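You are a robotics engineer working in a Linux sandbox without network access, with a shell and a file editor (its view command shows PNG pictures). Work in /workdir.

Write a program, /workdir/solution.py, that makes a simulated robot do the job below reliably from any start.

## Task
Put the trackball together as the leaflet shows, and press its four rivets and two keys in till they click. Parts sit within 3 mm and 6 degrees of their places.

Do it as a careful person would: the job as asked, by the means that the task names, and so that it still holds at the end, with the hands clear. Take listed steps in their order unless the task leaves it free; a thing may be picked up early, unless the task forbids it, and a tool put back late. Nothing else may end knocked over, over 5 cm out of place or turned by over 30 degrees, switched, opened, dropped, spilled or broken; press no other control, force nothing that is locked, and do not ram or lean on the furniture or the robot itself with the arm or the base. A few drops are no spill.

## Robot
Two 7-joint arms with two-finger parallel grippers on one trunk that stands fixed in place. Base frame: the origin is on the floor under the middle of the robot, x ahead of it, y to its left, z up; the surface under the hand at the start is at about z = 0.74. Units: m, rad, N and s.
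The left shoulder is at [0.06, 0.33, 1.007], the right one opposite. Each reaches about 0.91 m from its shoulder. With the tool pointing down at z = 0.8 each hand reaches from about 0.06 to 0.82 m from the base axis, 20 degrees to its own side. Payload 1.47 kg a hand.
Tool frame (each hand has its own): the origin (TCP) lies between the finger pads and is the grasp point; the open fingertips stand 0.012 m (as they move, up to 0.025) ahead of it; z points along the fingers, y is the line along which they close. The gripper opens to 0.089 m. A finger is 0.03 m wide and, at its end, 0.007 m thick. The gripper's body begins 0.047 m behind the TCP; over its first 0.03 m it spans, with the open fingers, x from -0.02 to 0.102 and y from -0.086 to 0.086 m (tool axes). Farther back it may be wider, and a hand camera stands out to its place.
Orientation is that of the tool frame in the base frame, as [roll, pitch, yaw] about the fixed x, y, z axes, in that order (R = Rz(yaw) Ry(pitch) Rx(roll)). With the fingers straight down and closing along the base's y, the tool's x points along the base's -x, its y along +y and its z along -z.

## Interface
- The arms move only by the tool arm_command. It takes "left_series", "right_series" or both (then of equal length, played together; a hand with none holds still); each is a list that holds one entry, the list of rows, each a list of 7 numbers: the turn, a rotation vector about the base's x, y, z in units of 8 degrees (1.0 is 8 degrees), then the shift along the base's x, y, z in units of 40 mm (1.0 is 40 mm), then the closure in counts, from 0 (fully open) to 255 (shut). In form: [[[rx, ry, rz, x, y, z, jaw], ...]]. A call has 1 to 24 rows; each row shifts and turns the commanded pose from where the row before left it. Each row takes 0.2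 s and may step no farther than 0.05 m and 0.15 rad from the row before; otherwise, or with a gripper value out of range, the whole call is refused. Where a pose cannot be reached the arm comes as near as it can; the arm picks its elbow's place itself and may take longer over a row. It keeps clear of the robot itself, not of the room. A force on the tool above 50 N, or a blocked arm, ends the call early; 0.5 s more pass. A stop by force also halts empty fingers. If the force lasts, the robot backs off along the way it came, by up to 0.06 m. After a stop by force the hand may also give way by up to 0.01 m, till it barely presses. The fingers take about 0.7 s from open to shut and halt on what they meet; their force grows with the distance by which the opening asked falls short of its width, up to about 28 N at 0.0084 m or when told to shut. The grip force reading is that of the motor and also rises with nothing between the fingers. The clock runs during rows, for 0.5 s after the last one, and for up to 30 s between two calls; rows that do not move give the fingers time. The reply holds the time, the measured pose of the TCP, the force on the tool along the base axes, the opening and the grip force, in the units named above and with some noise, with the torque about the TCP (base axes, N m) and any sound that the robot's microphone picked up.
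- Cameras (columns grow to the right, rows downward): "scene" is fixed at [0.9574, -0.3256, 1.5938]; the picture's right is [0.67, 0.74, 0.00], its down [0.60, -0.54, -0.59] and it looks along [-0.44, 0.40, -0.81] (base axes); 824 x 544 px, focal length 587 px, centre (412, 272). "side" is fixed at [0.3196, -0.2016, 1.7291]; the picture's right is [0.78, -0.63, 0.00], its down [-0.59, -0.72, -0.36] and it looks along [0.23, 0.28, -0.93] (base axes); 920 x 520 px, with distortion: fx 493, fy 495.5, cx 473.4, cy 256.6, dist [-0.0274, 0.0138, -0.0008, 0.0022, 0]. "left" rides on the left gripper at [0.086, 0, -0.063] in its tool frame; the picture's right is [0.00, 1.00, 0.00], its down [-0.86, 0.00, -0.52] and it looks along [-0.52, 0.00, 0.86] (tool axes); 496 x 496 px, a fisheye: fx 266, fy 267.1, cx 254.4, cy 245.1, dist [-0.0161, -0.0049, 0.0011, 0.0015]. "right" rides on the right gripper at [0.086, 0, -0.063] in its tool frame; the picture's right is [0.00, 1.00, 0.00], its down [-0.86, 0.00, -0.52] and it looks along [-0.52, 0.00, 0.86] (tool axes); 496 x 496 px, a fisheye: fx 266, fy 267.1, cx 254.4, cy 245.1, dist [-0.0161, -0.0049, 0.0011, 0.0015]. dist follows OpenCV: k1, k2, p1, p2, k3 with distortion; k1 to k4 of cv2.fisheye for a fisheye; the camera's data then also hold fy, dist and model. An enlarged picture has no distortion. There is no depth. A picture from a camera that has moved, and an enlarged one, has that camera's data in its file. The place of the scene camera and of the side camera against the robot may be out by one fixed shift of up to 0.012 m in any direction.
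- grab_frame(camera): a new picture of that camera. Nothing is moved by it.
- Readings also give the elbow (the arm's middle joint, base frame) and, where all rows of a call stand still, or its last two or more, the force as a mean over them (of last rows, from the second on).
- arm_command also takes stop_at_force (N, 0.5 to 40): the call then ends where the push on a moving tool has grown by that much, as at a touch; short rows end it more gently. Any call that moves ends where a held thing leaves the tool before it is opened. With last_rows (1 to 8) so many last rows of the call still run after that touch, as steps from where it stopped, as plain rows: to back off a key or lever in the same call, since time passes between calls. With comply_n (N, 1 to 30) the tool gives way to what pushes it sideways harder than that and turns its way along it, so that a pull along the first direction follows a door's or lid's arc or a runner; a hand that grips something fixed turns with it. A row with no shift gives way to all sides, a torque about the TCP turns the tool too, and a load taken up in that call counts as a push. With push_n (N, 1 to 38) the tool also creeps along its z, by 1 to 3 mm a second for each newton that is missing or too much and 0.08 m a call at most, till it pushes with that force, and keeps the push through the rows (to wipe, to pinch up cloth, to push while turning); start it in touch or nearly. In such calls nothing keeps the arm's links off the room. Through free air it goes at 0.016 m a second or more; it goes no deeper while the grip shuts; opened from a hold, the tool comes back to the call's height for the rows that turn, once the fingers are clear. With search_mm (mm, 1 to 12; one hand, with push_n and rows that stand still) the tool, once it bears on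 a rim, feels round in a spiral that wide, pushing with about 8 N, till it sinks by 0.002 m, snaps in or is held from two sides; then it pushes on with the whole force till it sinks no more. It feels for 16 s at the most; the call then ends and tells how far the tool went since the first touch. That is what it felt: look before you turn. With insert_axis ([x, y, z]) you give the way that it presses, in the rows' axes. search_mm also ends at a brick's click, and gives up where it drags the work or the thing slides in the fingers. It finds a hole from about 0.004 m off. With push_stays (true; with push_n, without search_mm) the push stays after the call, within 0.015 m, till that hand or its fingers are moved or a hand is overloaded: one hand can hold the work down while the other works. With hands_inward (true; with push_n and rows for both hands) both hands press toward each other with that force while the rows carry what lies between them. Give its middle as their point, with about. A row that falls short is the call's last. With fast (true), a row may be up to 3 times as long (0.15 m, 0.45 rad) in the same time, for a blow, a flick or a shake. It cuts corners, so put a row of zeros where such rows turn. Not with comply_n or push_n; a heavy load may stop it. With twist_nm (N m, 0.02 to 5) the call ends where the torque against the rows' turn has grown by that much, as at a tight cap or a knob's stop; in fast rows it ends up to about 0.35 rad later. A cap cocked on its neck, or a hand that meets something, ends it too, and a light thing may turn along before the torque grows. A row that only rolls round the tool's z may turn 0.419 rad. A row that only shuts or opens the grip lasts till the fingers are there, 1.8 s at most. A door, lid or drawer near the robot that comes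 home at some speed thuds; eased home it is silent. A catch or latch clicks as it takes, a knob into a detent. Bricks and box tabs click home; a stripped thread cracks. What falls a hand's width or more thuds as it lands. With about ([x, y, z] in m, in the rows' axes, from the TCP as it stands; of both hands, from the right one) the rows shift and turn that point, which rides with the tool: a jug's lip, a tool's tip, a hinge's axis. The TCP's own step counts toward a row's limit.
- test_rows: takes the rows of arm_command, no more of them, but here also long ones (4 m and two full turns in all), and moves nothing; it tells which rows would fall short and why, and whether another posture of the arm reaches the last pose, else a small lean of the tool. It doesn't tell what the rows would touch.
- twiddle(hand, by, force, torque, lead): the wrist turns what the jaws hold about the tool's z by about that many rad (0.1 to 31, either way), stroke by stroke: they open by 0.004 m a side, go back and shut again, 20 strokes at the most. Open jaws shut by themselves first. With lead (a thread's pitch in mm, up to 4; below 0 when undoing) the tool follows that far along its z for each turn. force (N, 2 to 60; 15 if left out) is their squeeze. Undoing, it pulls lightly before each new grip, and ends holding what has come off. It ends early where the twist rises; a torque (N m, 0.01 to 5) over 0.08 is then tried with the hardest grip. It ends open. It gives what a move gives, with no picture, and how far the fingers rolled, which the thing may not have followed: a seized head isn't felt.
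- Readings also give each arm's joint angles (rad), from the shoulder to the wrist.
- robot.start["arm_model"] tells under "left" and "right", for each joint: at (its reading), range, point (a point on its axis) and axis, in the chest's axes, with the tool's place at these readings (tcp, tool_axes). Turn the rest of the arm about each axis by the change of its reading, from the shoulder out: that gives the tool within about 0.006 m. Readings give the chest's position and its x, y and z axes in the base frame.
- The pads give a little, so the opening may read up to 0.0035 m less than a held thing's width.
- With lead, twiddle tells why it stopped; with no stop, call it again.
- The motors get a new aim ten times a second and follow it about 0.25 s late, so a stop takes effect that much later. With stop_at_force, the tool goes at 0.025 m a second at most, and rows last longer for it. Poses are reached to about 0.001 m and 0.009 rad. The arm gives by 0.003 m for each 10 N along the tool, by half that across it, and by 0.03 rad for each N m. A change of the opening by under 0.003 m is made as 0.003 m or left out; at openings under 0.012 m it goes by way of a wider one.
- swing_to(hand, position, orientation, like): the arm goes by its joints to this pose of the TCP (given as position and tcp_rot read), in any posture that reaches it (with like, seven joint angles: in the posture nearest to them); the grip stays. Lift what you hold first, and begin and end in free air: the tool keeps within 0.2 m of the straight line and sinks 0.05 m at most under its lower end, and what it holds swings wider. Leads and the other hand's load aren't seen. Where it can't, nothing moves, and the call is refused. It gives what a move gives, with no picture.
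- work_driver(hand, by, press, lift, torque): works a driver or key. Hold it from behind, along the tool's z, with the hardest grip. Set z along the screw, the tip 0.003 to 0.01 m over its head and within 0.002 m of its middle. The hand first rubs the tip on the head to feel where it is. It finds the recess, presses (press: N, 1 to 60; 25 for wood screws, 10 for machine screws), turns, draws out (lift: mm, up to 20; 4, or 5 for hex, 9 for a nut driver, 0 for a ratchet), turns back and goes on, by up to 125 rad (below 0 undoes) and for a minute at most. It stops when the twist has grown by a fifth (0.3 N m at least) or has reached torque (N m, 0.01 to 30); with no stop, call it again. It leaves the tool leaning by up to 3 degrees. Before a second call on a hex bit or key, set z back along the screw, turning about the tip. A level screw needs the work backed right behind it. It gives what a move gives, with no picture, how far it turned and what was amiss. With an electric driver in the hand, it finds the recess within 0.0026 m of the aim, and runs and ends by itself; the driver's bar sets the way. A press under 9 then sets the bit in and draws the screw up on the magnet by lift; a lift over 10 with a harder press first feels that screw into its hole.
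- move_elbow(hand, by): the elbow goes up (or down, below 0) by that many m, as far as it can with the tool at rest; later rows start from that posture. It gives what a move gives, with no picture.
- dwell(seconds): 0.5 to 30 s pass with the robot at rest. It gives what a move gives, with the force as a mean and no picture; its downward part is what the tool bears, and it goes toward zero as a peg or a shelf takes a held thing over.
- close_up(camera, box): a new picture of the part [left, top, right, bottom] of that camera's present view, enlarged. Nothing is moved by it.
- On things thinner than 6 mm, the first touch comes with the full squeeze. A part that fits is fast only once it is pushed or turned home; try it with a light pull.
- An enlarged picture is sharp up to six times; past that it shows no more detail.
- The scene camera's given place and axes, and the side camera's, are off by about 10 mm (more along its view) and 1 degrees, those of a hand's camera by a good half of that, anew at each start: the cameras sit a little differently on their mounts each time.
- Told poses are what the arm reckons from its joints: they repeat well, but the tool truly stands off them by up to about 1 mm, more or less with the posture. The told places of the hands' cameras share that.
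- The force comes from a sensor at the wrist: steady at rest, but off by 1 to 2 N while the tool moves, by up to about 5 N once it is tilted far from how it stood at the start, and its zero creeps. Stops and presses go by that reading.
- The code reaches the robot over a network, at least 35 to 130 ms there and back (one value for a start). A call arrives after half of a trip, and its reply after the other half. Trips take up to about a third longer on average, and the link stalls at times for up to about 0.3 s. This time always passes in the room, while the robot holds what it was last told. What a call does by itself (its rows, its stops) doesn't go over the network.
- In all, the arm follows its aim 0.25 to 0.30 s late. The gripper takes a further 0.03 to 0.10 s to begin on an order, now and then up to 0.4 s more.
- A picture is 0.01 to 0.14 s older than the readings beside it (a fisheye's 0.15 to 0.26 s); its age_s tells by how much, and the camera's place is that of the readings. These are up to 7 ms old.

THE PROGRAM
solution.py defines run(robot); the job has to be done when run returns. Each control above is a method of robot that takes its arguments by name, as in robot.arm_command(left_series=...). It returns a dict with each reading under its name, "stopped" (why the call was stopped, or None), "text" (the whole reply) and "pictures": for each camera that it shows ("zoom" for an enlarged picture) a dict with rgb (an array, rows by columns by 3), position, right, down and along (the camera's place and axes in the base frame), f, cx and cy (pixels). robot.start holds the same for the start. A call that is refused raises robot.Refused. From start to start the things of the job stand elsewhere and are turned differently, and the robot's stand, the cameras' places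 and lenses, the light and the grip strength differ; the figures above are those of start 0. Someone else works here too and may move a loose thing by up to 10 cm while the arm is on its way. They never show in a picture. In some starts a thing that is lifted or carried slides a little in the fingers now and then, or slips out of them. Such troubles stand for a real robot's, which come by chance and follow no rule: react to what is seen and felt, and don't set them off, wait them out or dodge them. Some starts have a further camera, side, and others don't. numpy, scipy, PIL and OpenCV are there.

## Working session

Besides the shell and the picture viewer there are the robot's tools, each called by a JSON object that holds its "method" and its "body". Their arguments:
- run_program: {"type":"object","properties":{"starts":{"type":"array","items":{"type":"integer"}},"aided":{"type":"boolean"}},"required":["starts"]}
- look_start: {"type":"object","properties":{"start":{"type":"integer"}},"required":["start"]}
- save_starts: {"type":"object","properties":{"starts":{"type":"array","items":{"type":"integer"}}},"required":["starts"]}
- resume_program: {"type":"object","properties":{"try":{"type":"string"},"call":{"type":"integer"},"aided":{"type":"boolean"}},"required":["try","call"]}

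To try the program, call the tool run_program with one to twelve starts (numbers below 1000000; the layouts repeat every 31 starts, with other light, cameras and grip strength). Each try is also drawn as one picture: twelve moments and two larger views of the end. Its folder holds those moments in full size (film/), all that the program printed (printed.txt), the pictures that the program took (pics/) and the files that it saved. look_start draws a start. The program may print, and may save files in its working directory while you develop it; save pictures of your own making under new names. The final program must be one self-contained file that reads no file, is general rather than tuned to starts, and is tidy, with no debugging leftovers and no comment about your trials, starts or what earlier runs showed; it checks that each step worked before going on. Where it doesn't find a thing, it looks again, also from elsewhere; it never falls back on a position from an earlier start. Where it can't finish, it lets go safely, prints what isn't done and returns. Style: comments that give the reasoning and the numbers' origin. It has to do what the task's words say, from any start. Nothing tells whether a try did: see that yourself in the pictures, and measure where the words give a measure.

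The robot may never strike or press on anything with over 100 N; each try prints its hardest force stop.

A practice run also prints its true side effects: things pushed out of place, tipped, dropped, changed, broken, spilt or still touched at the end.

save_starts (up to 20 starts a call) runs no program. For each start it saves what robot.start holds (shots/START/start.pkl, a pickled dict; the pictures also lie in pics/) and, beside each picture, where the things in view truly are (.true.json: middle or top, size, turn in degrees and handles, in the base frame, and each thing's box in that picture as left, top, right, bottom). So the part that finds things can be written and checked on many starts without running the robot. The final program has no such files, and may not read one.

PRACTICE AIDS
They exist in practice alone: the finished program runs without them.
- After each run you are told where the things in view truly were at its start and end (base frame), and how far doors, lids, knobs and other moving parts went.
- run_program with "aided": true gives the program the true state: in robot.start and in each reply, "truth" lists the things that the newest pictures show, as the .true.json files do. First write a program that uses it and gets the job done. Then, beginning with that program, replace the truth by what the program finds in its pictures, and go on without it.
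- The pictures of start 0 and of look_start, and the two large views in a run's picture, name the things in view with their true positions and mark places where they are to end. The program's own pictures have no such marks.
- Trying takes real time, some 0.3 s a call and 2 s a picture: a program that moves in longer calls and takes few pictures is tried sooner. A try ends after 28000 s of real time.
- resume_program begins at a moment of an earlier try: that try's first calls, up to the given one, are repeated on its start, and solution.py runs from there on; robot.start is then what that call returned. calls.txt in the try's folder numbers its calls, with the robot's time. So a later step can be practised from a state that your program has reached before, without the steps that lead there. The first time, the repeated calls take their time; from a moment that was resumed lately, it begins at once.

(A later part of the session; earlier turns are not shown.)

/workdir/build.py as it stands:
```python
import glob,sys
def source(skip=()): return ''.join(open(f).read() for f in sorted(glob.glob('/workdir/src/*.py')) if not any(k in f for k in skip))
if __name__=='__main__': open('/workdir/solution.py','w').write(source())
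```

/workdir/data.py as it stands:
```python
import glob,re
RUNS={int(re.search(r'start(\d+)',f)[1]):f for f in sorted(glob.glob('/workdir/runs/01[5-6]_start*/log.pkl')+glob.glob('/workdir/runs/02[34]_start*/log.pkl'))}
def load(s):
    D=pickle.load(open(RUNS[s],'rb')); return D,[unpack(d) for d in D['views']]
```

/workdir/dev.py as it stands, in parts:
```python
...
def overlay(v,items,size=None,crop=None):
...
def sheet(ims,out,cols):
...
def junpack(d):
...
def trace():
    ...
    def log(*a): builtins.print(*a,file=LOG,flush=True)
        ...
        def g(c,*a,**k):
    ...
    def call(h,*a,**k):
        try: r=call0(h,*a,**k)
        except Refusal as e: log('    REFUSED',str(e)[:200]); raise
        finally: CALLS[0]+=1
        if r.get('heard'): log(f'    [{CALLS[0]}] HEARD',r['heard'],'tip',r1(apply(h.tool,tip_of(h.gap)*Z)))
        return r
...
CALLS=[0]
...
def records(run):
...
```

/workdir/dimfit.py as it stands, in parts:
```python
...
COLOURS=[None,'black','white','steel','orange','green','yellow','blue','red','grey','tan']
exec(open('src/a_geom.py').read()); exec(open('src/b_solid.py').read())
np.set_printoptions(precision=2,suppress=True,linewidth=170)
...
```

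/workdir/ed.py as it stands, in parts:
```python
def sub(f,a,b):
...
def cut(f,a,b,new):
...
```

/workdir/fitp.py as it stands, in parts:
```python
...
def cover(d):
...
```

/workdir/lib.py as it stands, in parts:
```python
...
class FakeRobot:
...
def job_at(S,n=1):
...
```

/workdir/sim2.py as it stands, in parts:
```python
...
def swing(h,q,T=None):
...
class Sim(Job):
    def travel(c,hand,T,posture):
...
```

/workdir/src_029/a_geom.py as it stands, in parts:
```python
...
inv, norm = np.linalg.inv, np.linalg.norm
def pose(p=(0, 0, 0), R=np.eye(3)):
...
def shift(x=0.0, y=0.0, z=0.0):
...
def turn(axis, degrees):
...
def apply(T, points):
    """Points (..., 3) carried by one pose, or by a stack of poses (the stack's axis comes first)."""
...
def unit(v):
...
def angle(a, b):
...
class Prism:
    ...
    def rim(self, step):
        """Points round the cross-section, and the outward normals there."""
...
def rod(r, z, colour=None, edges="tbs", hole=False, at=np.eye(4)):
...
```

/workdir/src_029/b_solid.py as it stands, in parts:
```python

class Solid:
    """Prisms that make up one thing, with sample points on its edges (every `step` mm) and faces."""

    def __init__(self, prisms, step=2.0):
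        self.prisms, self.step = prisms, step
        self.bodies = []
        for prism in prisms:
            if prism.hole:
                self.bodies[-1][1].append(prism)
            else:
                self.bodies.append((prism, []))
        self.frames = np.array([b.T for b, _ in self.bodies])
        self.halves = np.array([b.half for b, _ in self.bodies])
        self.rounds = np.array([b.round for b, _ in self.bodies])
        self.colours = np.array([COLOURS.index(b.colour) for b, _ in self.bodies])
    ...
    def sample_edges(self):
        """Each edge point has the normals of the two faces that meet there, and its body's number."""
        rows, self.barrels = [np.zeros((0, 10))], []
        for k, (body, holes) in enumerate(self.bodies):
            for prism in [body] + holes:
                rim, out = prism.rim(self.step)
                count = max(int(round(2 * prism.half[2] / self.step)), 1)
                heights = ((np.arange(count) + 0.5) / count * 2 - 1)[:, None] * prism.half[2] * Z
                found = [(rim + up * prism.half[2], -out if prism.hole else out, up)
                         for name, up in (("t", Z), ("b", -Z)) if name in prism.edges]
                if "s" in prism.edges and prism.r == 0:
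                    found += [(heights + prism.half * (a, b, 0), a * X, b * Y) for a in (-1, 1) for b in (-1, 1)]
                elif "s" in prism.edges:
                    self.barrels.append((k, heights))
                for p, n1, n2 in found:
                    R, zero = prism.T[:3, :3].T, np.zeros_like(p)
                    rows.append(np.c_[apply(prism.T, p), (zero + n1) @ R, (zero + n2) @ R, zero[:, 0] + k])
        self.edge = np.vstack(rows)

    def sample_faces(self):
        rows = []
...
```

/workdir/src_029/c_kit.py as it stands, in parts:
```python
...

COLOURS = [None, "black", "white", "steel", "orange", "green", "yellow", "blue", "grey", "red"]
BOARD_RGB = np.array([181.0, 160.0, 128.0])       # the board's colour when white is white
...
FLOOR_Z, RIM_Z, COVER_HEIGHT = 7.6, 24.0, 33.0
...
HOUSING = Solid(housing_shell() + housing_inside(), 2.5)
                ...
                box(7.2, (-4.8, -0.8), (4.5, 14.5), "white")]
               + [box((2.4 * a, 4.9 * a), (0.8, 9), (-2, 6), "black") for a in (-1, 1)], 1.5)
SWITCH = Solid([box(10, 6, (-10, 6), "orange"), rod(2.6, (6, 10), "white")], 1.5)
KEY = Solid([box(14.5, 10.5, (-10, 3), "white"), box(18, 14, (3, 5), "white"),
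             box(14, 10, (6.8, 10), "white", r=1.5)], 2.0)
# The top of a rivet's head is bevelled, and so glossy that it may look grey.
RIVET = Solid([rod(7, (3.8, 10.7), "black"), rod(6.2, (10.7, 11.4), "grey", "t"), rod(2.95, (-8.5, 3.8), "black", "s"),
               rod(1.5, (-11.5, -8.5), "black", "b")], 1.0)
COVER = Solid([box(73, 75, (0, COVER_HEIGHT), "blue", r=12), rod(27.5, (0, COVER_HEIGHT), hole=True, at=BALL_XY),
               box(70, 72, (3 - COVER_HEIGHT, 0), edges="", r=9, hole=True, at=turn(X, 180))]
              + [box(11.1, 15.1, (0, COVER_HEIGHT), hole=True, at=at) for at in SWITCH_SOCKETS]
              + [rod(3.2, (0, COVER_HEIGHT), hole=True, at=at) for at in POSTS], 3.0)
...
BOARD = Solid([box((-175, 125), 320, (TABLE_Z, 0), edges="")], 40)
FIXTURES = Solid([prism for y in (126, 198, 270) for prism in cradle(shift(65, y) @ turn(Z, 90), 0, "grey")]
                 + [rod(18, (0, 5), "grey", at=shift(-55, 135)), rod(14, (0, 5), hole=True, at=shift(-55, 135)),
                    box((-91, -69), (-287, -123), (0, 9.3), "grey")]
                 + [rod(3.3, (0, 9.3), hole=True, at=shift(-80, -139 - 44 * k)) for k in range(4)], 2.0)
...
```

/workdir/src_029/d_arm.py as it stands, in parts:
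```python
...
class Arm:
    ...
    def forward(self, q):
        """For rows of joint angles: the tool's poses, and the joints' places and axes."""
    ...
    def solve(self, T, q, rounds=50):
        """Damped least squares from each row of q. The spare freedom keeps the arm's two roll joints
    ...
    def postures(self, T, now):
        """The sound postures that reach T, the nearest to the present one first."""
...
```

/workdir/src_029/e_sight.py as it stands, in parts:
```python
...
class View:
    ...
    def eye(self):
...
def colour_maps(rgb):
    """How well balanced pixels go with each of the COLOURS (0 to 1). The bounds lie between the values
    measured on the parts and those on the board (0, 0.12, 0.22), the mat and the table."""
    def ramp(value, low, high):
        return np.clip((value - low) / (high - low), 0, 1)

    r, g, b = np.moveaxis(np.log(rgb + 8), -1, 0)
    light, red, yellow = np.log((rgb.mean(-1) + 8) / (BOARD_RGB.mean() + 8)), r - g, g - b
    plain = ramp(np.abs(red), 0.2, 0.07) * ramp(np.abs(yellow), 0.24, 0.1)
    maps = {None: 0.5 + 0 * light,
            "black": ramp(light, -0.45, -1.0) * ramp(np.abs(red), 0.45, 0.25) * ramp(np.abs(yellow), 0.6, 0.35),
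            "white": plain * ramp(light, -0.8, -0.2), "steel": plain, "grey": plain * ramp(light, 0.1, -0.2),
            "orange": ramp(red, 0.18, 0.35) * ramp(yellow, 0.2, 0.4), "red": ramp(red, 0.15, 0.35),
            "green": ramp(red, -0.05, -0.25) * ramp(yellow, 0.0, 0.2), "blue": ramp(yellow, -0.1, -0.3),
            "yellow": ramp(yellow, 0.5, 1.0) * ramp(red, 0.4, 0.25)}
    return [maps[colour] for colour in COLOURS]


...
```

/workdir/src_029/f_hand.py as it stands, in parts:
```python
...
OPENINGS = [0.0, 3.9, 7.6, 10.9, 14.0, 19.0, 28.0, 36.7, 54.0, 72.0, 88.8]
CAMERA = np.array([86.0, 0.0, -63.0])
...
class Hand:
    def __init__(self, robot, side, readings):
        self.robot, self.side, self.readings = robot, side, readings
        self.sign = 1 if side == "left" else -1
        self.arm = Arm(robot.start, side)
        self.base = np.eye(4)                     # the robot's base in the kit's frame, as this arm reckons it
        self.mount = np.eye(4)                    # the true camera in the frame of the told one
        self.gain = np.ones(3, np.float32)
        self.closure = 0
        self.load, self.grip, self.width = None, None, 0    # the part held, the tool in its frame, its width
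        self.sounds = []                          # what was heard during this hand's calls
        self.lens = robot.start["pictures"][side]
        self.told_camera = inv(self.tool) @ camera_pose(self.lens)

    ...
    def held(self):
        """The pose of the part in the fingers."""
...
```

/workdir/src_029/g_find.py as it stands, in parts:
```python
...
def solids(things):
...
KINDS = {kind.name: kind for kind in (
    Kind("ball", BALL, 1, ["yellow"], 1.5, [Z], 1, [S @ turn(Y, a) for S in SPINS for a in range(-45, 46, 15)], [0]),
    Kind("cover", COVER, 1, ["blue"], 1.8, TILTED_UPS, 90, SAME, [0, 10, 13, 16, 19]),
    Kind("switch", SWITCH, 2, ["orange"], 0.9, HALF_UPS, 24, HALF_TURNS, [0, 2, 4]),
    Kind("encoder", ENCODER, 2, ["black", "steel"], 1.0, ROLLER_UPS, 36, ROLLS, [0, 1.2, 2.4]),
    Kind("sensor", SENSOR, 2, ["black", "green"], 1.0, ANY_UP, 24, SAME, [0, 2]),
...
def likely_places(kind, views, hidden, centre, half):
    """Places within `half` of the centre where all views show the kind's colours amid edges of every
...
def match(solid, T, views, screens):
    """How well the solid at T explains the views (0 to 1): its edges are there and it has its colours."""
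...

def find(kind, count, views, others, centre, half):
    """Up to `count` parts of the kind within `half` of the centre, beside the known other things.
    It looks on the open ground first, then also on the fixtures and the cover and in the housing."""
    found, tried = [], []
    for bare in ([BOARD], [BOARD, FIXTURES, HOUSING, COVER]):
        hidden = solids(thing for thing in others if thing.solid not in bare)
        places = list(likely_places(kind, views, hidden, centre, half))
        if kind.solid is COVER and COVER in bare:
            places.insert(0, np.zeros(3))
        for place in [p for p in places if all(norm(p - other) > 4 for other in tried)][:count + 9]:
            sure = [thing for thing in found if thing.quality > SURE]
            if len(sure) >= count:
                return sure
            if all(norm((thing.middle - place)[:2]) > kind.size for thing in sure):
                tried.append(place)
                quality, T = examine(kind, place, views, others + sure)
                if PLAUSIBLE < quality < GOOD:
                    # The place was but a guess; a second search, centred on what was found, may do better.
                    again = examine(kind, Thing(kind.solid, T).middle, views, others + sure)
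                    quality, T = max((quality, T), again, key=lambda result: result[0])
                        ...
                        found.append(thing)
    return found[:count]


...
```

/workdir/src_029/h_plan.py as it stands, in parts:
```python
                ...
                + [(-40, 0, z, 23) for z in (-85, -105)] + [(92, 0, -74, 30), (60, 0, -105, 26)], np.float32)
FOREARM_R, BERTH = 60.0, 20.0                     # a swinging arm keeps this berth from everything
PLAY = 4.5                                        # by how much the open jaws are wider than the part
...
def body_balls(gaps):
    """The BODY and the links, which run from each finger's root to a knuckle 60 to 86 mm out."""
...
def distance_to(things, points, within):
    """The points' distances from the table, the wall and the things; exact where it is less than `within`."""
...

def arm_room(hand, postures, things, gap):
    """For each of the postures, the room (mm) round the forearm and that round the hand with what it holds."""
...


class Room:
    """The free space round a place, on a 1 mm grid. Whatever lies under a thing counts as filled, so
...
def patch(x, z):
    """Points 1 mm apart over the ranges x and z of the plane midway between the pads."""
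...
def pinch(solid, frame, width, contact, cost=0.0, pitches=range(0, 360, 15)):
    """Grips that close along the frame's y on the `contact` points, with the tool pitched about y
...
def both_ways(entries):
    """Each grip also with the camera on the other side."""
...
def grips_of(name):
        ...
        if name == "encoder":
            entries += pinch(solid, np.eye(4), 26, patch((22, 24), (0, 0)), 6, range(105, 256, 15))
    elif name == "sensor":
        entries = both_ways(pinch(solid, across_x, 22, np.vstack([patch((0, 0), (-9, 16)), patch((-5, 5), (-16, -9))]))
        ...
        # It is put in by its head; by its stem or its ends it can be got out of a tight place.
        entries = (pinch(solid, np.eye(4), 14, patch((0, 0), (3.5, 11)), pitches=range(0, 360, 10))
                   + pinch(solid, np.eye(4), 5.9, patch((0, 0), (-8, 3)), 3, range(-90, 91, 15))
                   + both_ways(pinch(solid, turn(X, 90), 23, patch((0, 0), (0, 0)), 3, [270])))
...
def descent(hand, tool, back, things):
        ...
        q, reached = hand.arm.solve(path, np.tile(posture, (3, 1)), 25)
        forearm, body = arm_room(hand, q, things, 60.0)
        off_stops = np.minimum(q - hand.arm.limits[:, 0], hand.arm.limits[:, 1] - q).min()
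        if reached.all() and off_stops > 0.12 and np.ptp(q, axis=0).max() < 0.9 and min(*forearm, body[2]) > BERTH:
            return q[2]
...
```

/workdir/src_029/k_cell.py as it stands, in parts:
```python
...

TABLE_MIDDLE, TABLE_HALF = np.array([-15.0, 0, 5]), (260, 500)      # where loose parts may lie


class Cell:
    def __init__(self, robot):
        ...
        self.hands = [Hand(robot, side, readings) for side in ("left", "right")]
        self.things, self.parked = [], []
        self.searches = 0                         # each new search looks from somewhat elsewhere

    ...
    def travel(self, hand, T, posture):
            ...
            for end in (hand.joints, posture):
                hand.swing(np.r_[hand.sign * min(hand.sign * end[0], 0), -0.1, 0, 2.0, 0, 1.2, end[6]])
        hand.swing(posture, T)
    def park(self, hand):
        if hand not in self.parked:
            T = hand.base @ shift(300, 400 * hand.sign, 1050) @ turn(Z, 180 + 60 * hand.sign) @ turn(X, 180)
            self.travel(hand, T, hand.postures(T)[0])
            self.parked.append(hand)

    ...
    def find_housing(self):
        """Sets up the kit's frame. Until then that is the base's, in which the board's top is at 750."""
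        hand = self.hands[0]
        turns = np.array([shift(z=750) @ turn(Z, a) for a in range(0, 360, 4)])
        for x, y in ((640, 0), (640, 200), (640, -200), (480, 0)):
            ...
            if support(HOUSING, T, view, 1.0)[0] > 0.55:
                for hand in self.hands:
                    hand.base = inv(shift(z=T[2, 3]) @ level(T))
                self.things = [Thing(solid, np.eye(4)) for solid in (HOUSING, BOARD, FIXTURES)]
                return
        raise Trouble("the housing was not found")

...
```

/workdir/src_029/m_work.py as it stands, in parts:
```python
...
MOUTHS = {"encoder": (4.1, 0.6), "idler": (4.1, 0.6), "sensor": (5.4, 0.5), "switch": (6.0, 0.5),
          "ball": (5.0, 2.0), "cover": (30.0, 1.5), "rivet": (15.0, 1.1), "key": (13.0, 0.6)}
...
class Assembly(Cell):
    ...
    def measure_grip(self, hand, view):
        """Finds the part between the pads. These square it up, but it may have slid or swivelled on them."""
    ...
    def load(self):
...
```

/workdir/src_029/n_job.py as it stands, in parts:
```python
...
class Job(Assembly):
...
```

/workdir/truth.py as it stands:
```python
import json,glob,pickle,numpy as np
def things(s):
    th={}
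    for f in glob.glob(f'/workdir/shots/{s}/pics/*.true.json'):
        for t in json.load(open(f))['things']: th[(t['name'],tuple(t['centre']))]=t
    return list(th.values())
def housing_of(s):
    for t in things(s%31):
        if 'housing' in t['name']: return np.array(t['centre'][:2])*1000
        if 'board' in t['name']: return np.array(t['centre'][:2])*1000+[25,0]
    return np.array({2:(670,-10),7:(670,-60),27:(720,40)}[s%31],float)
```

```bash
cd /workdir && cat > t38.py <<'E'
exec(open('lib.py').read())
out=[]
for s in range(43,55):
    for r in records(f'029_start{s}'):
        if r['tag']=='grip': g=r
        if r['tag']=='take': tk=r
        if r['tag']=='feel':
            mouth=MOUTHS[r['kind']][0]; P=np.array([d[2] for d in r['dabs'][1:]]); rims=P[:-2,2]
            e=np.r_[P[-1,:2],np.median(rims)-mouth if len(rims) else np.nan]
            out.append(dict(s=s,kind=r['kind'],side=r['side'],ok=r['ok'],e=e,n=len(P),sight=r['sight'],view=g['view'],pre=g['pre'],state=g['state'],picktool=tk['tool']))
pickle.dump(out,open('v/grips029.pkl','wb'))
ims=[]
for k,n in (('key',3),('switch',3)):
  for d in [d for d in out if d['kind']==k and d['n']>8][:n]:
    c=job_at(d['state']); h=c.hands[d['side']=='right']; v=junpack(d['view']); T=pose(-d['e'])@h.held
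    ims.append(overlay(v,[(h.load.solid,T)],520,(T[:3,3],26 if k=='key' else 16)))
sheet(ims,'v/a.jpg',3)
E
python3 t38.py
```

```text
(no output)
```

View /workdir/v/a.jpg

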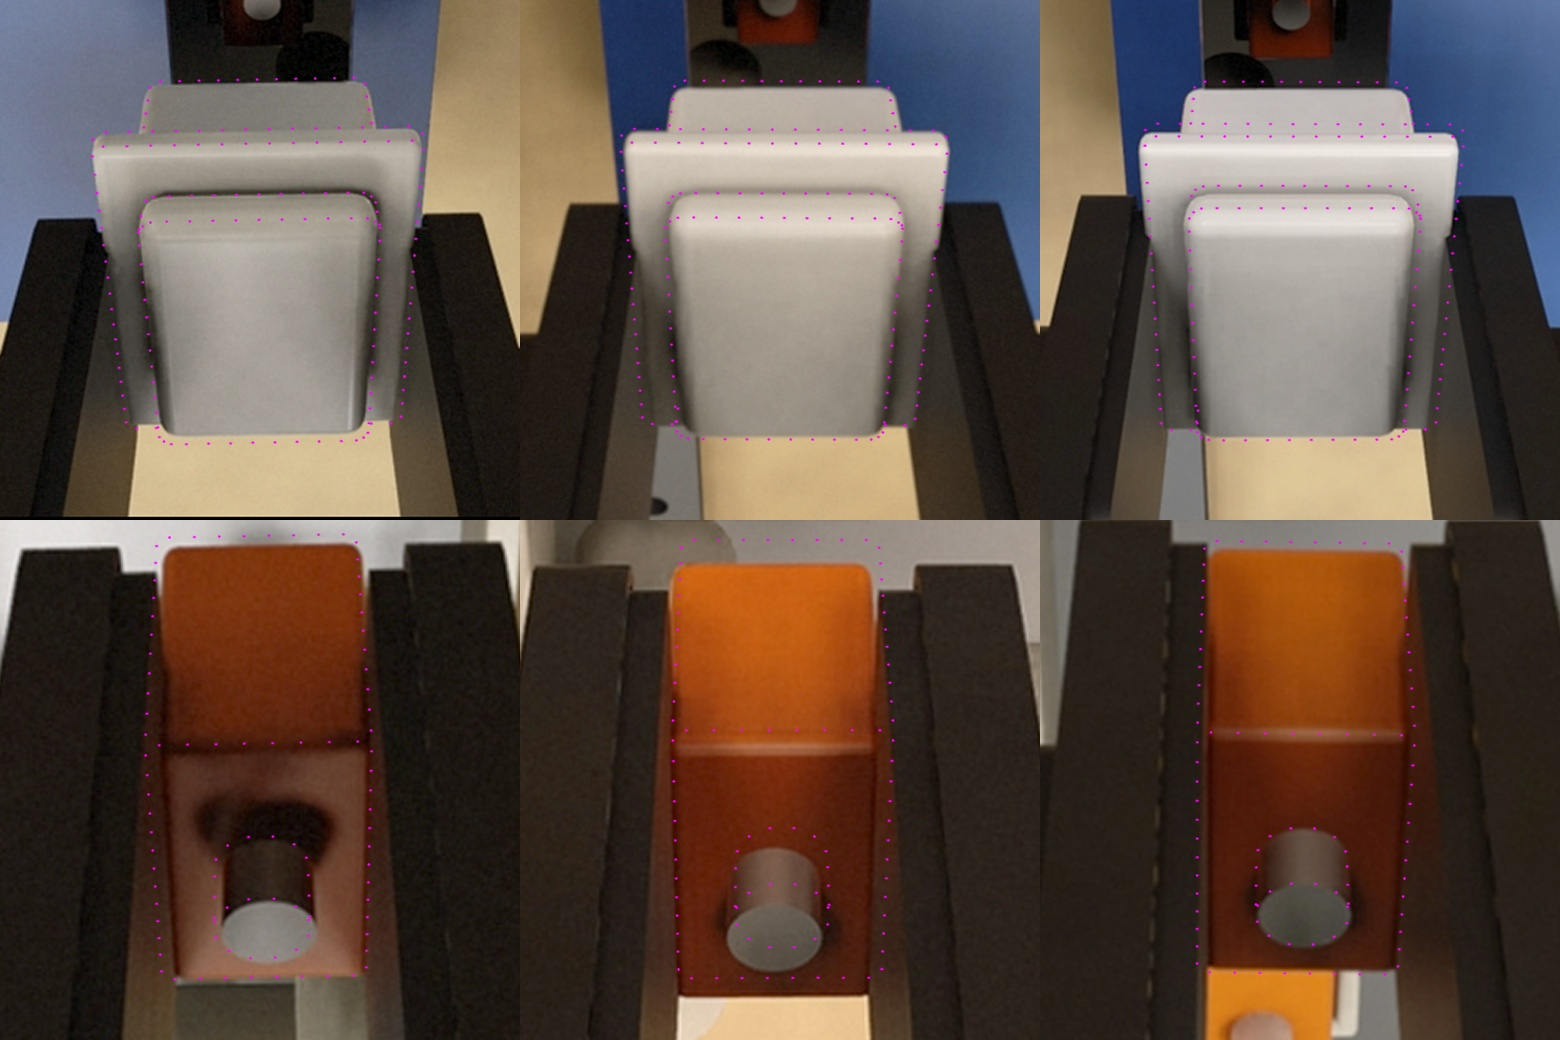

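```bash
cd /workdir && cat ed.py && python3 - <<'E'
from ed import sub
sub('src/b_solid.py','''    """Prisms that make up one thing, with sample points on its edges (every `step` mm) and faces."""

    def __init__(self, prisms, step=2.0):
        self.prisms, self.step = prisms, step
''','''    """Prisms that make up one thing, with sample points on its edges (every `step` mm) and faces.
    Rounded edges are seen `inset` mm inside both their faces."""

    def __init__(self, prisms, step=2.0, inset=0.0):
        self.prisms, self.step, self.inset = prisms, step, inset
''') if 'class Solid' in open('src/b_solid.py').read() else None
sub('src/b_solid.py','''        self.edge = np.vstack(rows)
''','''        self.edge = np.vstack(rows)
        self.edge[:, :3] -= self.inset * (self.edge[:, 3:6] + self.edge[:, 6:9])
''')
sub('src/c_kit.py','''"yellow", "blue", "grey", "red"]''','''"yellow", "blue", "grey", "red", "gloss"]''')
sub('src/c_kit.py','''rod(6.2, (10.7, 11.4), "grey", "t")''','''rod(6.2, (10.7, 11.4), "gloss", "t")''')
sub('src/e_sight.py','''    return [maps[colour] for colour in COLOURS]''','''    maps["gloss"] = np.maximum(maps["black"], maps["grey"])
    return [maps[colour] for colour in COLOURS]''')
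E
cat > t39.py <<'E'
exec(open('lib.py').read())
G=pickle.load(open('v/grips029.pkl','rb')); np.set_printoptions(precision=2)
for k in sys.argv[1:]:
  for inset in (0,.15,.25,.35):
    S=KINDS[k].solid; S.inset=inset; S.sample_edges(); R=[]; Q=[]
    for d in [d for d in G if d['kind']==k and d['ok']]:
        c=job_at(d['state']); h=c.hands[d['side']=='right']; v=junpack(d['view']); old=h.held[:3,3]
        h.grip=d['pre']; c.measure_grip(h,v); a=unit(d['sight']*(1,1,0)); M=np.array([a,np.cross(Z,a),Z])
        R.append(M@np.nan_to_num(d['e']+h.held[:3,3]-old)+[0,0,0*d['e'][2]]); Q.append(match(S,h.held,[v],()))
    print(k,inset,'mean',np.nanmean(R,0),'sd',np.nanstd(R,0),'q %.3f'%np.mean(Q),flush=True)
E
python3 t39.py switch sensor > v/o1.txt & python3 t39.py key > v/o2.txt; wait; cat v/o1.txt v/o2.txt
```

```text
def sub(f,a,b):
    p=f'/workdir/src/{f}.py'; s=open(p).read(); assert s.count(a)==1,(f,a,s.count(a)); open(p,'w').write(s.replace(a,b))
def cut(f,a,b,new):
    p=f'/workdir/src/{f}.py'; s=open(p).read(); i=s.index(a); j=s.index(b,i) if b else len(s); open(p,'w').write(s[:i]+new+s[j:])
switch 0 mean [ 0.62  0.05 -0.27] sd [0.62 0.43 0.55] q 0.678
switch 0.15 mean [ 0.62  0.05 -0.27] sd [0.62 0.43 0.55] q 0.678
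switch 0.25 mean [ 0.62  0.05 -0.27] sd [0.62 0.43 0.55] q 0.678
switch 0.35 mean [ 0.62  0.05 -0.27] sd [0.62 0.43 0.55] q 0.678
sensor 0 mean [ 0.49 -0.12  0.19] sd [0.6  0.36 0.47] q 0.802
sensor 0.15 mean [ 0.49 -0.12  0.19] sd [0.6  0.36 0.47] q 0.802
sensor 0.25 mean [ 0.49 -0.12  0.19] sd [0.6  0.36 0.47] q 0.802
sensor 0.35 mean [ 0.49 -0.12  0.19] sd [0.6  0.36 0.47] q 0.802
key 0 mean [ 1.35  0.06 -1.18] sd [0.56 0.45 0.51] q 0.706
key 0.15 mean [ 1.35  0.06 -1.18] sd [0.56 0.45 0.51] q 0.706
key 0.25 mean [ 1.35  0.06 -1.18] sd [0.56 0.45 0.51] q 0.706
key 0.35 mean [ 1.35  0.06 -1.18] sd [0.56 0.45 0.51] q 0.706Traceback (most recent call last):
  File "<stdin>", line 2, in <module>
  File "/workdir/ed.py", line 2, in sub
    p=f'/workdir/src/{f}.py'; s=open(p).read(); assert s.count(a)==1,(f,a,s.count(a)); open(p,'w').write(s.replace(a,b))
                                ~~~~^^^
FileNotFoundError: [Errno 2] No such file or directory: '/workdir/src/src/b_solid.py.py'
```

```bash
cd /workdir && python3 - <<'E'
from ed import sub
sub('b_solid','''    """Prisms that make up one thing, with sample points on its edges (every `step` mm) and faces."""

    def __init__(self, prisms, step=2.0):
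        self.prisms, self.step = prisms, step
''','''    """Prisms that make up one thing, with sample points on its edges (every `step` mm) and faces.
    Rounded edges are seen `inset` mm inside both their faces."""

    def __init__(self, prisms, step=2.0, inset=0.0):
        self.prisms, self.step, self.inset = prisms, step, inset
''') if 'class Solid' in open('src/b_solid.py').read() else None
sub('b_solid','''        self.edge = np.vstack(rows)
''','''        self.edge = np.vstack(rows)
        self.edge[:, :3] -= self.inset * (self.edge[:, 3:6] + self.edge[:, 6:9])
''')
sub('c_kit','''"yellow", "blue", "grey", "red"]''','''"yellow", "blue", "grey", "red", "gloss"]''')
sub('c_kit','''rod(6.2, (10.7, 11.4), "grey", "t")''','''rod(6.2, (10.7, 11.4), "gloss", "t")''')
sub('e_sight','''    return [maps[colour] for colour in COLOURS]''','''    maps["gloss"] = np.maximum(maps["black"], maps["grey"])
    return [maps[colour] for colour in COLOURS]''')
E
python3 t39.py switch sensor > v/o1.txt & python3 t39.py key > v/o2.txt; wait; cat v/o1.txt v/o2.txt
```

```text
switch 0 mean [ 0.62  0.05 -0.27] sd [0.62 0.43 0.55] q 0.678
switch 0.15 mean [0.19 0.03 0.23] sd [0.49 0.45 0.49] q 0.691
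switch 0.25 mean [-0.16  0.06  0.45] sd [0.41 0.48 0.56] q 0.686
switch 0.35 mean [-0.3   0.02  0.6 ] sd [0.47 0.46 0.6 ] q 0.683
sensor 0 mean [ 0.49 -0.12  0.19] sd [0.6  0.36 0.47] q 0.802
sensor 0.15 mean [ 0.39 -0.08  0.35] sd [0.57 0.39 0.57] q 0.805
sensor 0.25 mean [ 0.25 -0.08  0.5 ] sd [0.59 0.41 0.69] q 0.795
sensor 0.35 mean [ 0.11 -0.1   0.75] sd [0.57 0.42 0.88] q 0.773
key 0 mean [ 1.35  0.06 -1.18] sd [0.56 0.45 0.51] q 0.706
key 0.15 mean [ 0.85  0.04 -0.65] sd [0.57 0.42 0.53] q 0.709
key 0.25 mean [ 0.52  0.05 -0.29] sd [0.51 0.43 0.49] q 0.709
key 0.35 mean [0.22 0.08 0.04] sd [0.53 0.44 0.54] q 0.705
```

```bash
cd /workdir && python3 - <<'E'
from ed import sub,cut
sub('c_kit','''"black") for a in (-1, 1)], 1.5)''','''"black") for a in (-1, 1)], 1.5, 0.2)''')
sub('c_kit','''rod(2.6, (6, 10), "white")], 1.5)''','''rod(2.6, (6, 10), "white")], 1.5, 0.2)''')
sub('c_kit','''"white", r=1.5)], 2.0)''','''"white", r=1.5)], 2.0, 0.35)''')
cut('h_plan','def arm_room(','class Room:','''def arm_balls(hand, postures, gap):
    """For each of the postures, balls (x, y, z, r) in the base frame: six each along the arm's column, upper
    arm, elbow (whose motor stands out sideways) and forearm, then those round the hand and what it holds."""
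    tools, joints, axes = hand.arm.forward(postures)
    shoulder, elbow, wrist, bulge = joints[:, [1]], joints[:, [3]], joints[:, [5]], ARM_R * axes[:, [3]]
    links = ((shoulder - 270 * Z, shoulder), (shoulder, elbow), (elbow - bulge, elbow + bulge), (elbow, wrist))
    balls = np.vstack([body_balls(np.array([gap]))[0], [(0, 0, 10, 25 + gap / 2)]])
    if hand.load:
        balls = np.vstack([balls, np.pad(apply(inv(hand.grip), hand.load.solid.hull), ((0, 0), (0, 1)))])
    places = np.hstack([a + np.linspace(0, 1, 6)[:, None] * (b - a) for a, b in links] + [apply(tools, balls[:, :3])])
    return np.dstack([places, np.tile(np.r_[np.full(24, ARM_R), balls[:, 3]], (len(postures), 1))])


def arm_room(hand, postures, things, gap):
    """For each of the postures, the room (mm) round the arm from its elbow on and beside the other,
    parked arm; and the room round the hand with what it holds."""
    balls = arm_balls(hand, postures, gap)[:, 12:]
    places, radii = balls[..., :3], balls[..., 3]
    room = distance_to(things, apply(hand.base, places), 100) - radii
    beside = (norm(places[:, :, None] - hand.neighbour[:, :3], axis=3) - hand.neighbour[:, 3]).min(2) - radii
    return np.minimum(room[:, :12].min(1), beside.min(1)), room[:, 12:].min(1)


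''')
sub('h_plan','FOREARM_R, BERTH = 60.0, 20.0                     # a swinging','ARM_R, BERTH = 60.0, 20.0                         # a swinging')
sub('h_plan','forearm, body = arm_room(hand, q, things, 60.0)','arm, body = arm_room(hand, q, things, 60.0)')
sub('h_plan','min(*forearm, body[2])','min(*arm, body[2])')
sub('f_hand','''        self.sounds = []  ''','''        self.neighbour = None                     # balls round the other arm when that is parked
        self.sounds = []  ''')
sub('k_cell','''      # where loose parts may lie
''','''      # where loose parts may lie
PARKED = np.array([-0.25, -0.8, 0, 2.46, 0, 1.49, -2.36])           # drawn in at its own side, the camera inward
''')
sub('k_cell','''        self.things, self.parked = [], []
''','''        for hand, other in zip(self.hands, self.hands[::-1]):
            hand.neighbour = arm_balls(other, PARKED[None], OPENINGS[-1])[0]
        self.things, self.parked = [], []
''')
sub('k_cell','hand.sign * min(hand.sign * end[0], 0)','max(end[0], 0)')
sub('k_cell','''            T = hand.base @ shift(300, 400 * hand.sign, 1050) @ turn(Z, 180 + 60 * hand.sign) @ turn(X, 180)
            self.travel(hand, T, hand.postures(T)[0])
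''','''            self.travel(hand, None, PARKED)
''')
sub('k_cell','''        hand = self.hands[0]
        turns = np.array([shift(z=750)''','''        for hand in self.hands:
            # An elbow may lean toward the wall, and would swing farther out if it were not set upright first.
            hand.swing(hand.postures(hand.tool)[0], hand.tool)
        hand = self.hands[0]
        turns = np.array([shift(z=750)''')
sub('h_plan','''            entries += pinch(solid, np.eye(4), 26, patch((22, 24), (0, 0)), 6, range(105, 256, 15))
''','''            # In a tight place there may be room only round its wheel: across that, or on the faces of its rim.
            entries += pinch(solid, np.eye(4), 26, patch((22, 24), (0, 0)), 6, range(105, 256, 15))
            entries += both_ways(pinch(solid, shift(23) @ across_x, 2, patch((-4, 4), (8.5, 12.5)), 7, [180]))
''')
sub('h_plan','''        entries = (pinch(solid, np.eye(4), 14, patch((0, 0), (3.5, 11)), pitches=range(0, 360, 10))
                   + pinch(solid, np.eye(4), 5.9,''','''        # Where its head hides its stem from the camera, a swivel in the fingers cannot be seen.
        head = pinch(solid, np.eye(4), 14, patch((0, 0), (3.5, 11)), pitches=range(0, 360, 10))
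        entries = ([(T, width, cost + 5 * (angle(apply(T, CAMERA), Z) < 30)) for T, width, cost in head]
                   + pinch(solid, np.eye(4), 5.9,''')
cut('g_find','def find(kind','        for place in [p for p in places','''def find(kind, count, views, others, centre, half):
    """Up to `count` parts of the kind within `half` of the centre, beside the known other things.
    It looks on the open ground first, then on the fixtures, in the housing and on the cover."""
    found, tried = [], []
    areas = [([BOARD], centre, half), ([BOARD, FIXTURES], centre, half)]
    areas += [([thing.solid], apply(thing.T, height * Z), (90, 90)) for thing in others
              for solid, height in ((HOUSING, FLOOR_Z + 12), (COVER, COVER_HEIGHT + 7)) if thing.solid is solid]
    for bare, middle, reach in areas:
        hidden = solids(thing for thing in others
                        if thing.solid not in bare and apply(thing.T, thing.solid.hull)[:, 2].max() > middle[2] - 6)
        places = list(likely_places(kind, views, hidden, middle, reach))
        if kind.solid is COVER and HOUSING in bare:
            places.insert(0, middle)
''')
s=open('dev.py').read()
s=s.replace("        if r.get('heard'): log(","        for l in (r.get('text') or '').split('\\n'):\n            if 'leant' in l or 'struck' in l or 'bump' in l: log(f'    [{CALLS[0]}] CONTACT',l)\n        if r.get('heard'): log(")
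open('dev.py','w').write(s)
E
cat > t40.py <<'E'
exec(open('lib.py').read())
import truth
for s in list(range(31))+[45,49]:
    c=Job(FakeRobot(s)); h=c.hands[1]; q=h.postures(h.tool)[0]
    out=lambda a,b: np.round((lambda B:(B[...,1]-B[...,3]).min())(arm_balls(h,np.linspace(a,b,20),88.)))
    print(s,'wall',truth.housing_of(s%31)[1]-625,'start',out(h.joints,h.joints),'up',out(h.joints,q),'park',out(q,PARKED),'direct',out(h.joints,PARKED), q[6].round(2), len(c.hands[0].postures(c.hands[0].tool)))
for s in range(43,55):
    for r in records(f'029_start{s}'):
        if r['tag']=='feel' and r['kind']=='rivet': print(round(angle(apply(r['grip'],CAMERA),Z)),len(r['dabs'])-1,end=' | ')
E
python3 t40.py; cat sim2.py
```

```text
0 wall -635.0 start -505.0 up -505.0 park -481.0 direct -519.0 -2.54 1
1 wall -635.0 start -536.0 up -536.0 park -463.0 direct -556.0 -2.75 4
2 wall -635.0 start -612.0 up -612.0 park -469.0 direct -612.0 -2.95 4
3 wall -535.0 start -397.0 up -397.0 park -460.0 direct -460.0 -2.5 0
4 wall -685.0 start -590.0 up -590.0 park -466.0 direct -591.0 -2.87 4
5 wall -585.0 start -475.0 up -475.0 park -476.0 direct -496.0 -2.52 4
6 wall -585.0 start -534.0 up -534.0 park -462.0 direct -555.0 -2.74 4
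7 wall -685.0 start -542.0 up -542.0 park -492.0 direct -544.0 -2.61 4
8 wall -635.0 start -445.0 up -445.0 park -463.0 direct -479.0 -2.65 4
9 wall -535.0 start -448.0 up -448.0 park -463.0 direct -483.0 -2.65 0
10 wall -685.0 start -604.0 up -604.0 park -468.0 direct -604.0 -2.93 4
11 wall -685.0 start -449.0 up -449.0 park -463.0 direct -484.0 -2.65 4
12 wall -635.0 start -520.0 up -520.0 park -462.0 direct -549.0 -2.71 4
13 wall -685.0 start -598.0 up -598.0 park -468.0 direct -598.0 -2.9 4
14 wall -535.0 start -458.0 up -458.0 park -473.0 direct -483.0 -2.49 4
15 wall -585.0 start -507.0 up -507.0 park -461.0 direct -540.0 -2.7 4
16 wall -585.0 start -428.0 up -429.0 park -460.0 direct -460.0 -2.69 4
17 wall -735.0 start -574.0 up -574.0 park -465.0 direct -578.0 -2.84 4
18 wall -535.0 start -457.0 up -457.0 park -473.0 direct -482.0 -2.49 0
19 wall -585.0 start -522.0 up -522.0 park -462.0 direct -549.0 -2.72 4
20 wall -585.0 start -467.0 up -467.0 park -474.0 direct -489.0 -2.51 4
21 wall -585.0 start -463.0 up -463.0 park -474.0 direct -485.0 -2.5 4
22 wall -585.0 start -578.0 up -578.0 park -465.0 direct -582.0 -2.85 4
# kinematic simulation with joints: counts the ways that are not clear
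from lib import *
import collections
STAT=collections.Counter(); BADWAYS=[]
def fake_call(h,control,**a):
    if control=='swing_to': q=h.arm.solve(pose(1000*np.array(a['position']),Rotation.from_euler('xyz',a['orientation']).as_matrix()),np.array([a['like']]),15)[0][0]
    elif control=='arm_command':
        T=inv(h.base)@h.tool; q=h.joints
        for r in np.array(a[h.side+'_series'][0]):
            T=nudge(T,np.r_[r[3:6]*40,np.radians(r[:3]*8)])
        q=h.arm.solve(T,q[None],15)[0][0]
        gap=np.interp(-h.closure,-np.array(CLOSURES,float),OPENINGS); h.readings[h.side+'_finger_gap']=(max(gap,h.width) if h.load else gap)/1000
    else: return {'stopped':None}
    T=h.arm.forward(q[None])[0][0]
    h.readings.update({h.side+'_joint angles':q.tolist(),h.side+'_position':(T[:3,3]/1000).tolist(),h.side+'_tcp_rot':Rotation.from_matrix(T[:3,:3]).as_euler('xyz').tolist()})
    return {'stopped':None}
Hand.call=fake_call; Hand.look=lambda *a:None
swing0=Hand.swing
def swing(h,q,T=None):
    c=h.cell; ok=c.clear_way(h,h.joints,q); STAT['swing']+=1
    if not ok: STAT['UNCLEAR']+=1; print('   unclear',h.side,h.joints,q,[x.min().round() for x in arm_room(h,np.linspace(h.joints,q,25),c.others(h.load),h.gap)])
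    if h.load:
        P=(h.base@h.arm.forward(np.linspace(h.joints,q,25))[0]); tip=apply(P,25*Z[None])[:,0]
        c.top=max(c.top,tip[:,2].max()); c.out=min(c.out,tip[:,0].min())
    swing0(h,q,T)
Hand.swing=swing
class Sim(Job):
    def travel(c,hand,T,posture):
        n=STAT['swing']; c.top=0; c.out=0; q0=hand.joints; Job.travel(c,hand,T,posture)
        STAT['load' if hand.load else 'empty',STAT['swing']-n]+=1
        if hand.load: CARRY.append((c.top,c.out,STAT['swing']-n))
    def take(c,part,hold):
        hand,back=hold.hand,hold.tool@shift(z=-BACK_OFF)
        c.fly(hand,raised(back),hold.posture); hand.set_opening(hold.width+PLAY); hand.move(back); hand.move(hold.tool)
        hand.load,hand.grip,hand.width=part,hold.grip,hold.width; hand.set_opening(0); hand.move(raised(hand.tool))
        c.log.append(f'{part.kind.name[:3]}:{hold.hand.side[0]}{hold.width:.0f}/{angle(hold.tool[:3,2],-Z):.0f}'); c.picks+=1
    def put_in(c,hold,seat):
        h=hold.hand; c.fly(h,raised(hold.tool),hold.posture); h.move(hold.tool); p=h.load; c.let_go(h,20*Z); p.T=seat; c.log[-1]+=f'>{angle(hold.tool[:3,2],-Z):.0f}({hold.cost:.0f})'; COST.append((p.kind.name,hold.cost))
    def press(c,*a): Job.press(c,*a); return ['snap']
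    def audit(c,hand,*a): c.views_round(hand,30*Z,95,(135,35,-75))
    def lay_down(c,hold): Job.lay_down(c,hold); c.log[-1]+='>REST'
    def look_round(c,place): raise StopIteration
    def free_hands(c): return None
CARRY=[];COST=[]
def simulate(s,first=0):
    c=job_of(s); c.__class__=Sim; c.log=[]; c.picks=0; t0=time.process_time()
    for h in c.hands: h.cell=c
    for h in c.hands: c.panorama(h)
    for k,(name,seat) in enumerate(STEPS[:first]):
        p=[p for p in c.parts(name) if p.seat is None][0]; p.T=p.seat=seat; c.placed[k]=p
    try: c.assemble()
    except StopIteration: pass
    ok=len(c.placed)==15
    print(s,'OK' if ok else 'FAIL',c.picks,f'{time.process_time()-t0:.0f}s',' '.join(c.log if '-v' in sys.argv else [l for l in c.log if 'REST' in l or l[:3]=='riv']),'' if ok else [(p.kind.name,p.middle.round().tolist(),p.T[:3,2].round(2).tolist()) for p in c.parts(STEPS[min(set(range(15))-set(c.placed))][0]) if p.seat is None],flush=True)
if __name__=='__main__':
    for s in [a for a in sys.argv[2:] if a!='-v']: simulate(int(s),first=int(sys.argv[1]))
    print(STAT); C=np.array(CARRY); print('carry top',np.percentile(C[:,0],[50,75,90,97,100]).round(),'out',np.percentile(C[:,1],[50,25,10,3,0]).round())
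    for k in KINDS: print(k,np.sort([x for n,x in COST if n==k]).round(1)[[0,-4,-3,-2,-1]] if sum(n==k for n,x in COST)>3 else '')Traceback (most recent call last):
  File "/workdir/t40.py", line 4, in <module>
    c=Job(FakeRobot(s)); h=c.hands[1]; q=h.postures(h.tool)[0]
                                         ~~~~~~~~~~~~~~~~~~^^^
IndexError: index 0 is out of bounds for axis 0 with size 0
```

```bash
cd /workdir && python3 - <<'E'
from ed import sub,cut
sub('k_cell','''        for hand in self.hands:
            # An elbow may lean toward the wall, and would swing farther out if it were not set upright first.
            hand.swing(hand.postures(hand.tool)[0], hand.tool)
        hand = self.hands[0]
''','''        hand, right = self.hands
        # The right elbow may lean toward the wall, and would swing farther out if it were not set upright first.
        seed = np.r_[right.joints[:6], 0][None]
        right.swing(np.r_[right.arm.solve(right.arm.forward(seed)[0], seed)[0][0, :6], right.joints[6]])
''')
s=open('t40.py').read()
s=s.replace("q=h.postures(h.tool)[0]","seed=np.r_[h.joints[:6],0][None]; q=np.r_[h.arm.solve(h.arm.forward(seed)[0],seed)[0][0,:6],h.joints[6]]").replace("q[6].round(2), len(c.hands[0].postures(c.hands[0].tool)))","q)").replace("list(range(31))+[45,49]","[2,3,22,23,26,28,30,45,49]")
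open('t40.py','w').write(s)
E
python3 t40.py
```

```text
2 wall -635.0 start -612.0 up -612.0 park -493.0 direct -612.0 [ 0.38 -0.53 -0.14  2.23 -0.07  1.44 -2.43]
3 wall -535.0 start -397.0 up -397.0 park -460.0 direct -460.0 [ 0.63  0.07  0.01  1.83 -0.    1.24 -2.5 ]
22 wall -585.0 start -578.0 up -578.0 park -479.0 direct -582.0 [ 0.42 -0.4  -0.1   2.15 -0.04  1.39 -2.43]
23 wall -685.0 start -439.0 up -442.0 park -487.0 direct -483.0 [-0.13 -0.3   0.07  2.14  0.02  1.3   2.8 ]
26 wall -685.0 start -508.0 up -508.0 park -468.0 direct -540.0 [ 0.51 -0.2  -0.06  2.06 -0.01  1.28 -2.47]
28 wall -535.0 start -443.0 up -443.0 park -462.0 direct -477.0 [ 0.51 -0.13 -0.01  2.05 -0.    1.23 -2.62]
30 wall -635.0 start -619.0 up -619.0 park -477.0 direct -623.0 [ 0.39 -0.35 -0.16  2.25 -0.06  1.24 -2.34]
45 wall -535.0 start -501.0 up -501.0 park -466.0 direct -537.0 [ 0.51 -0.18 -0.06  2.16 -0.01  1.16 -2.48]
49 wall -535.0 start -462.0 up -462.0 park -474.0 direct -485.0 [ 0.65 -0.27 -0.01  2.02 -0.    1.39 -2.47]
74 2 | 11 6 | 55 2 | 75 2 | 64 2 | 81 2 | 73 2 | 56 2 | 66 2 | 83 2 | 69 2 | 11 2 | 10 19 | 56 3 | 66 2 | 74 2 | 69 2 | 55 2 | 65 2 | 56 3 | 10 2 | 15 3 | 63 2 | 73 2 | 65 2 | 99 2 | 74 2 | 72 3 | 12 2 | 56 2 | 41 2 | 75 2 | 74 2 | 55 2 | 73 2 | 83 2 | 12 2 | 55 2 | 11 2 | 11 2 | 11 2 | 13 25 | 12 2 | 73 3 | 64 2 | 74 2 | 
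```

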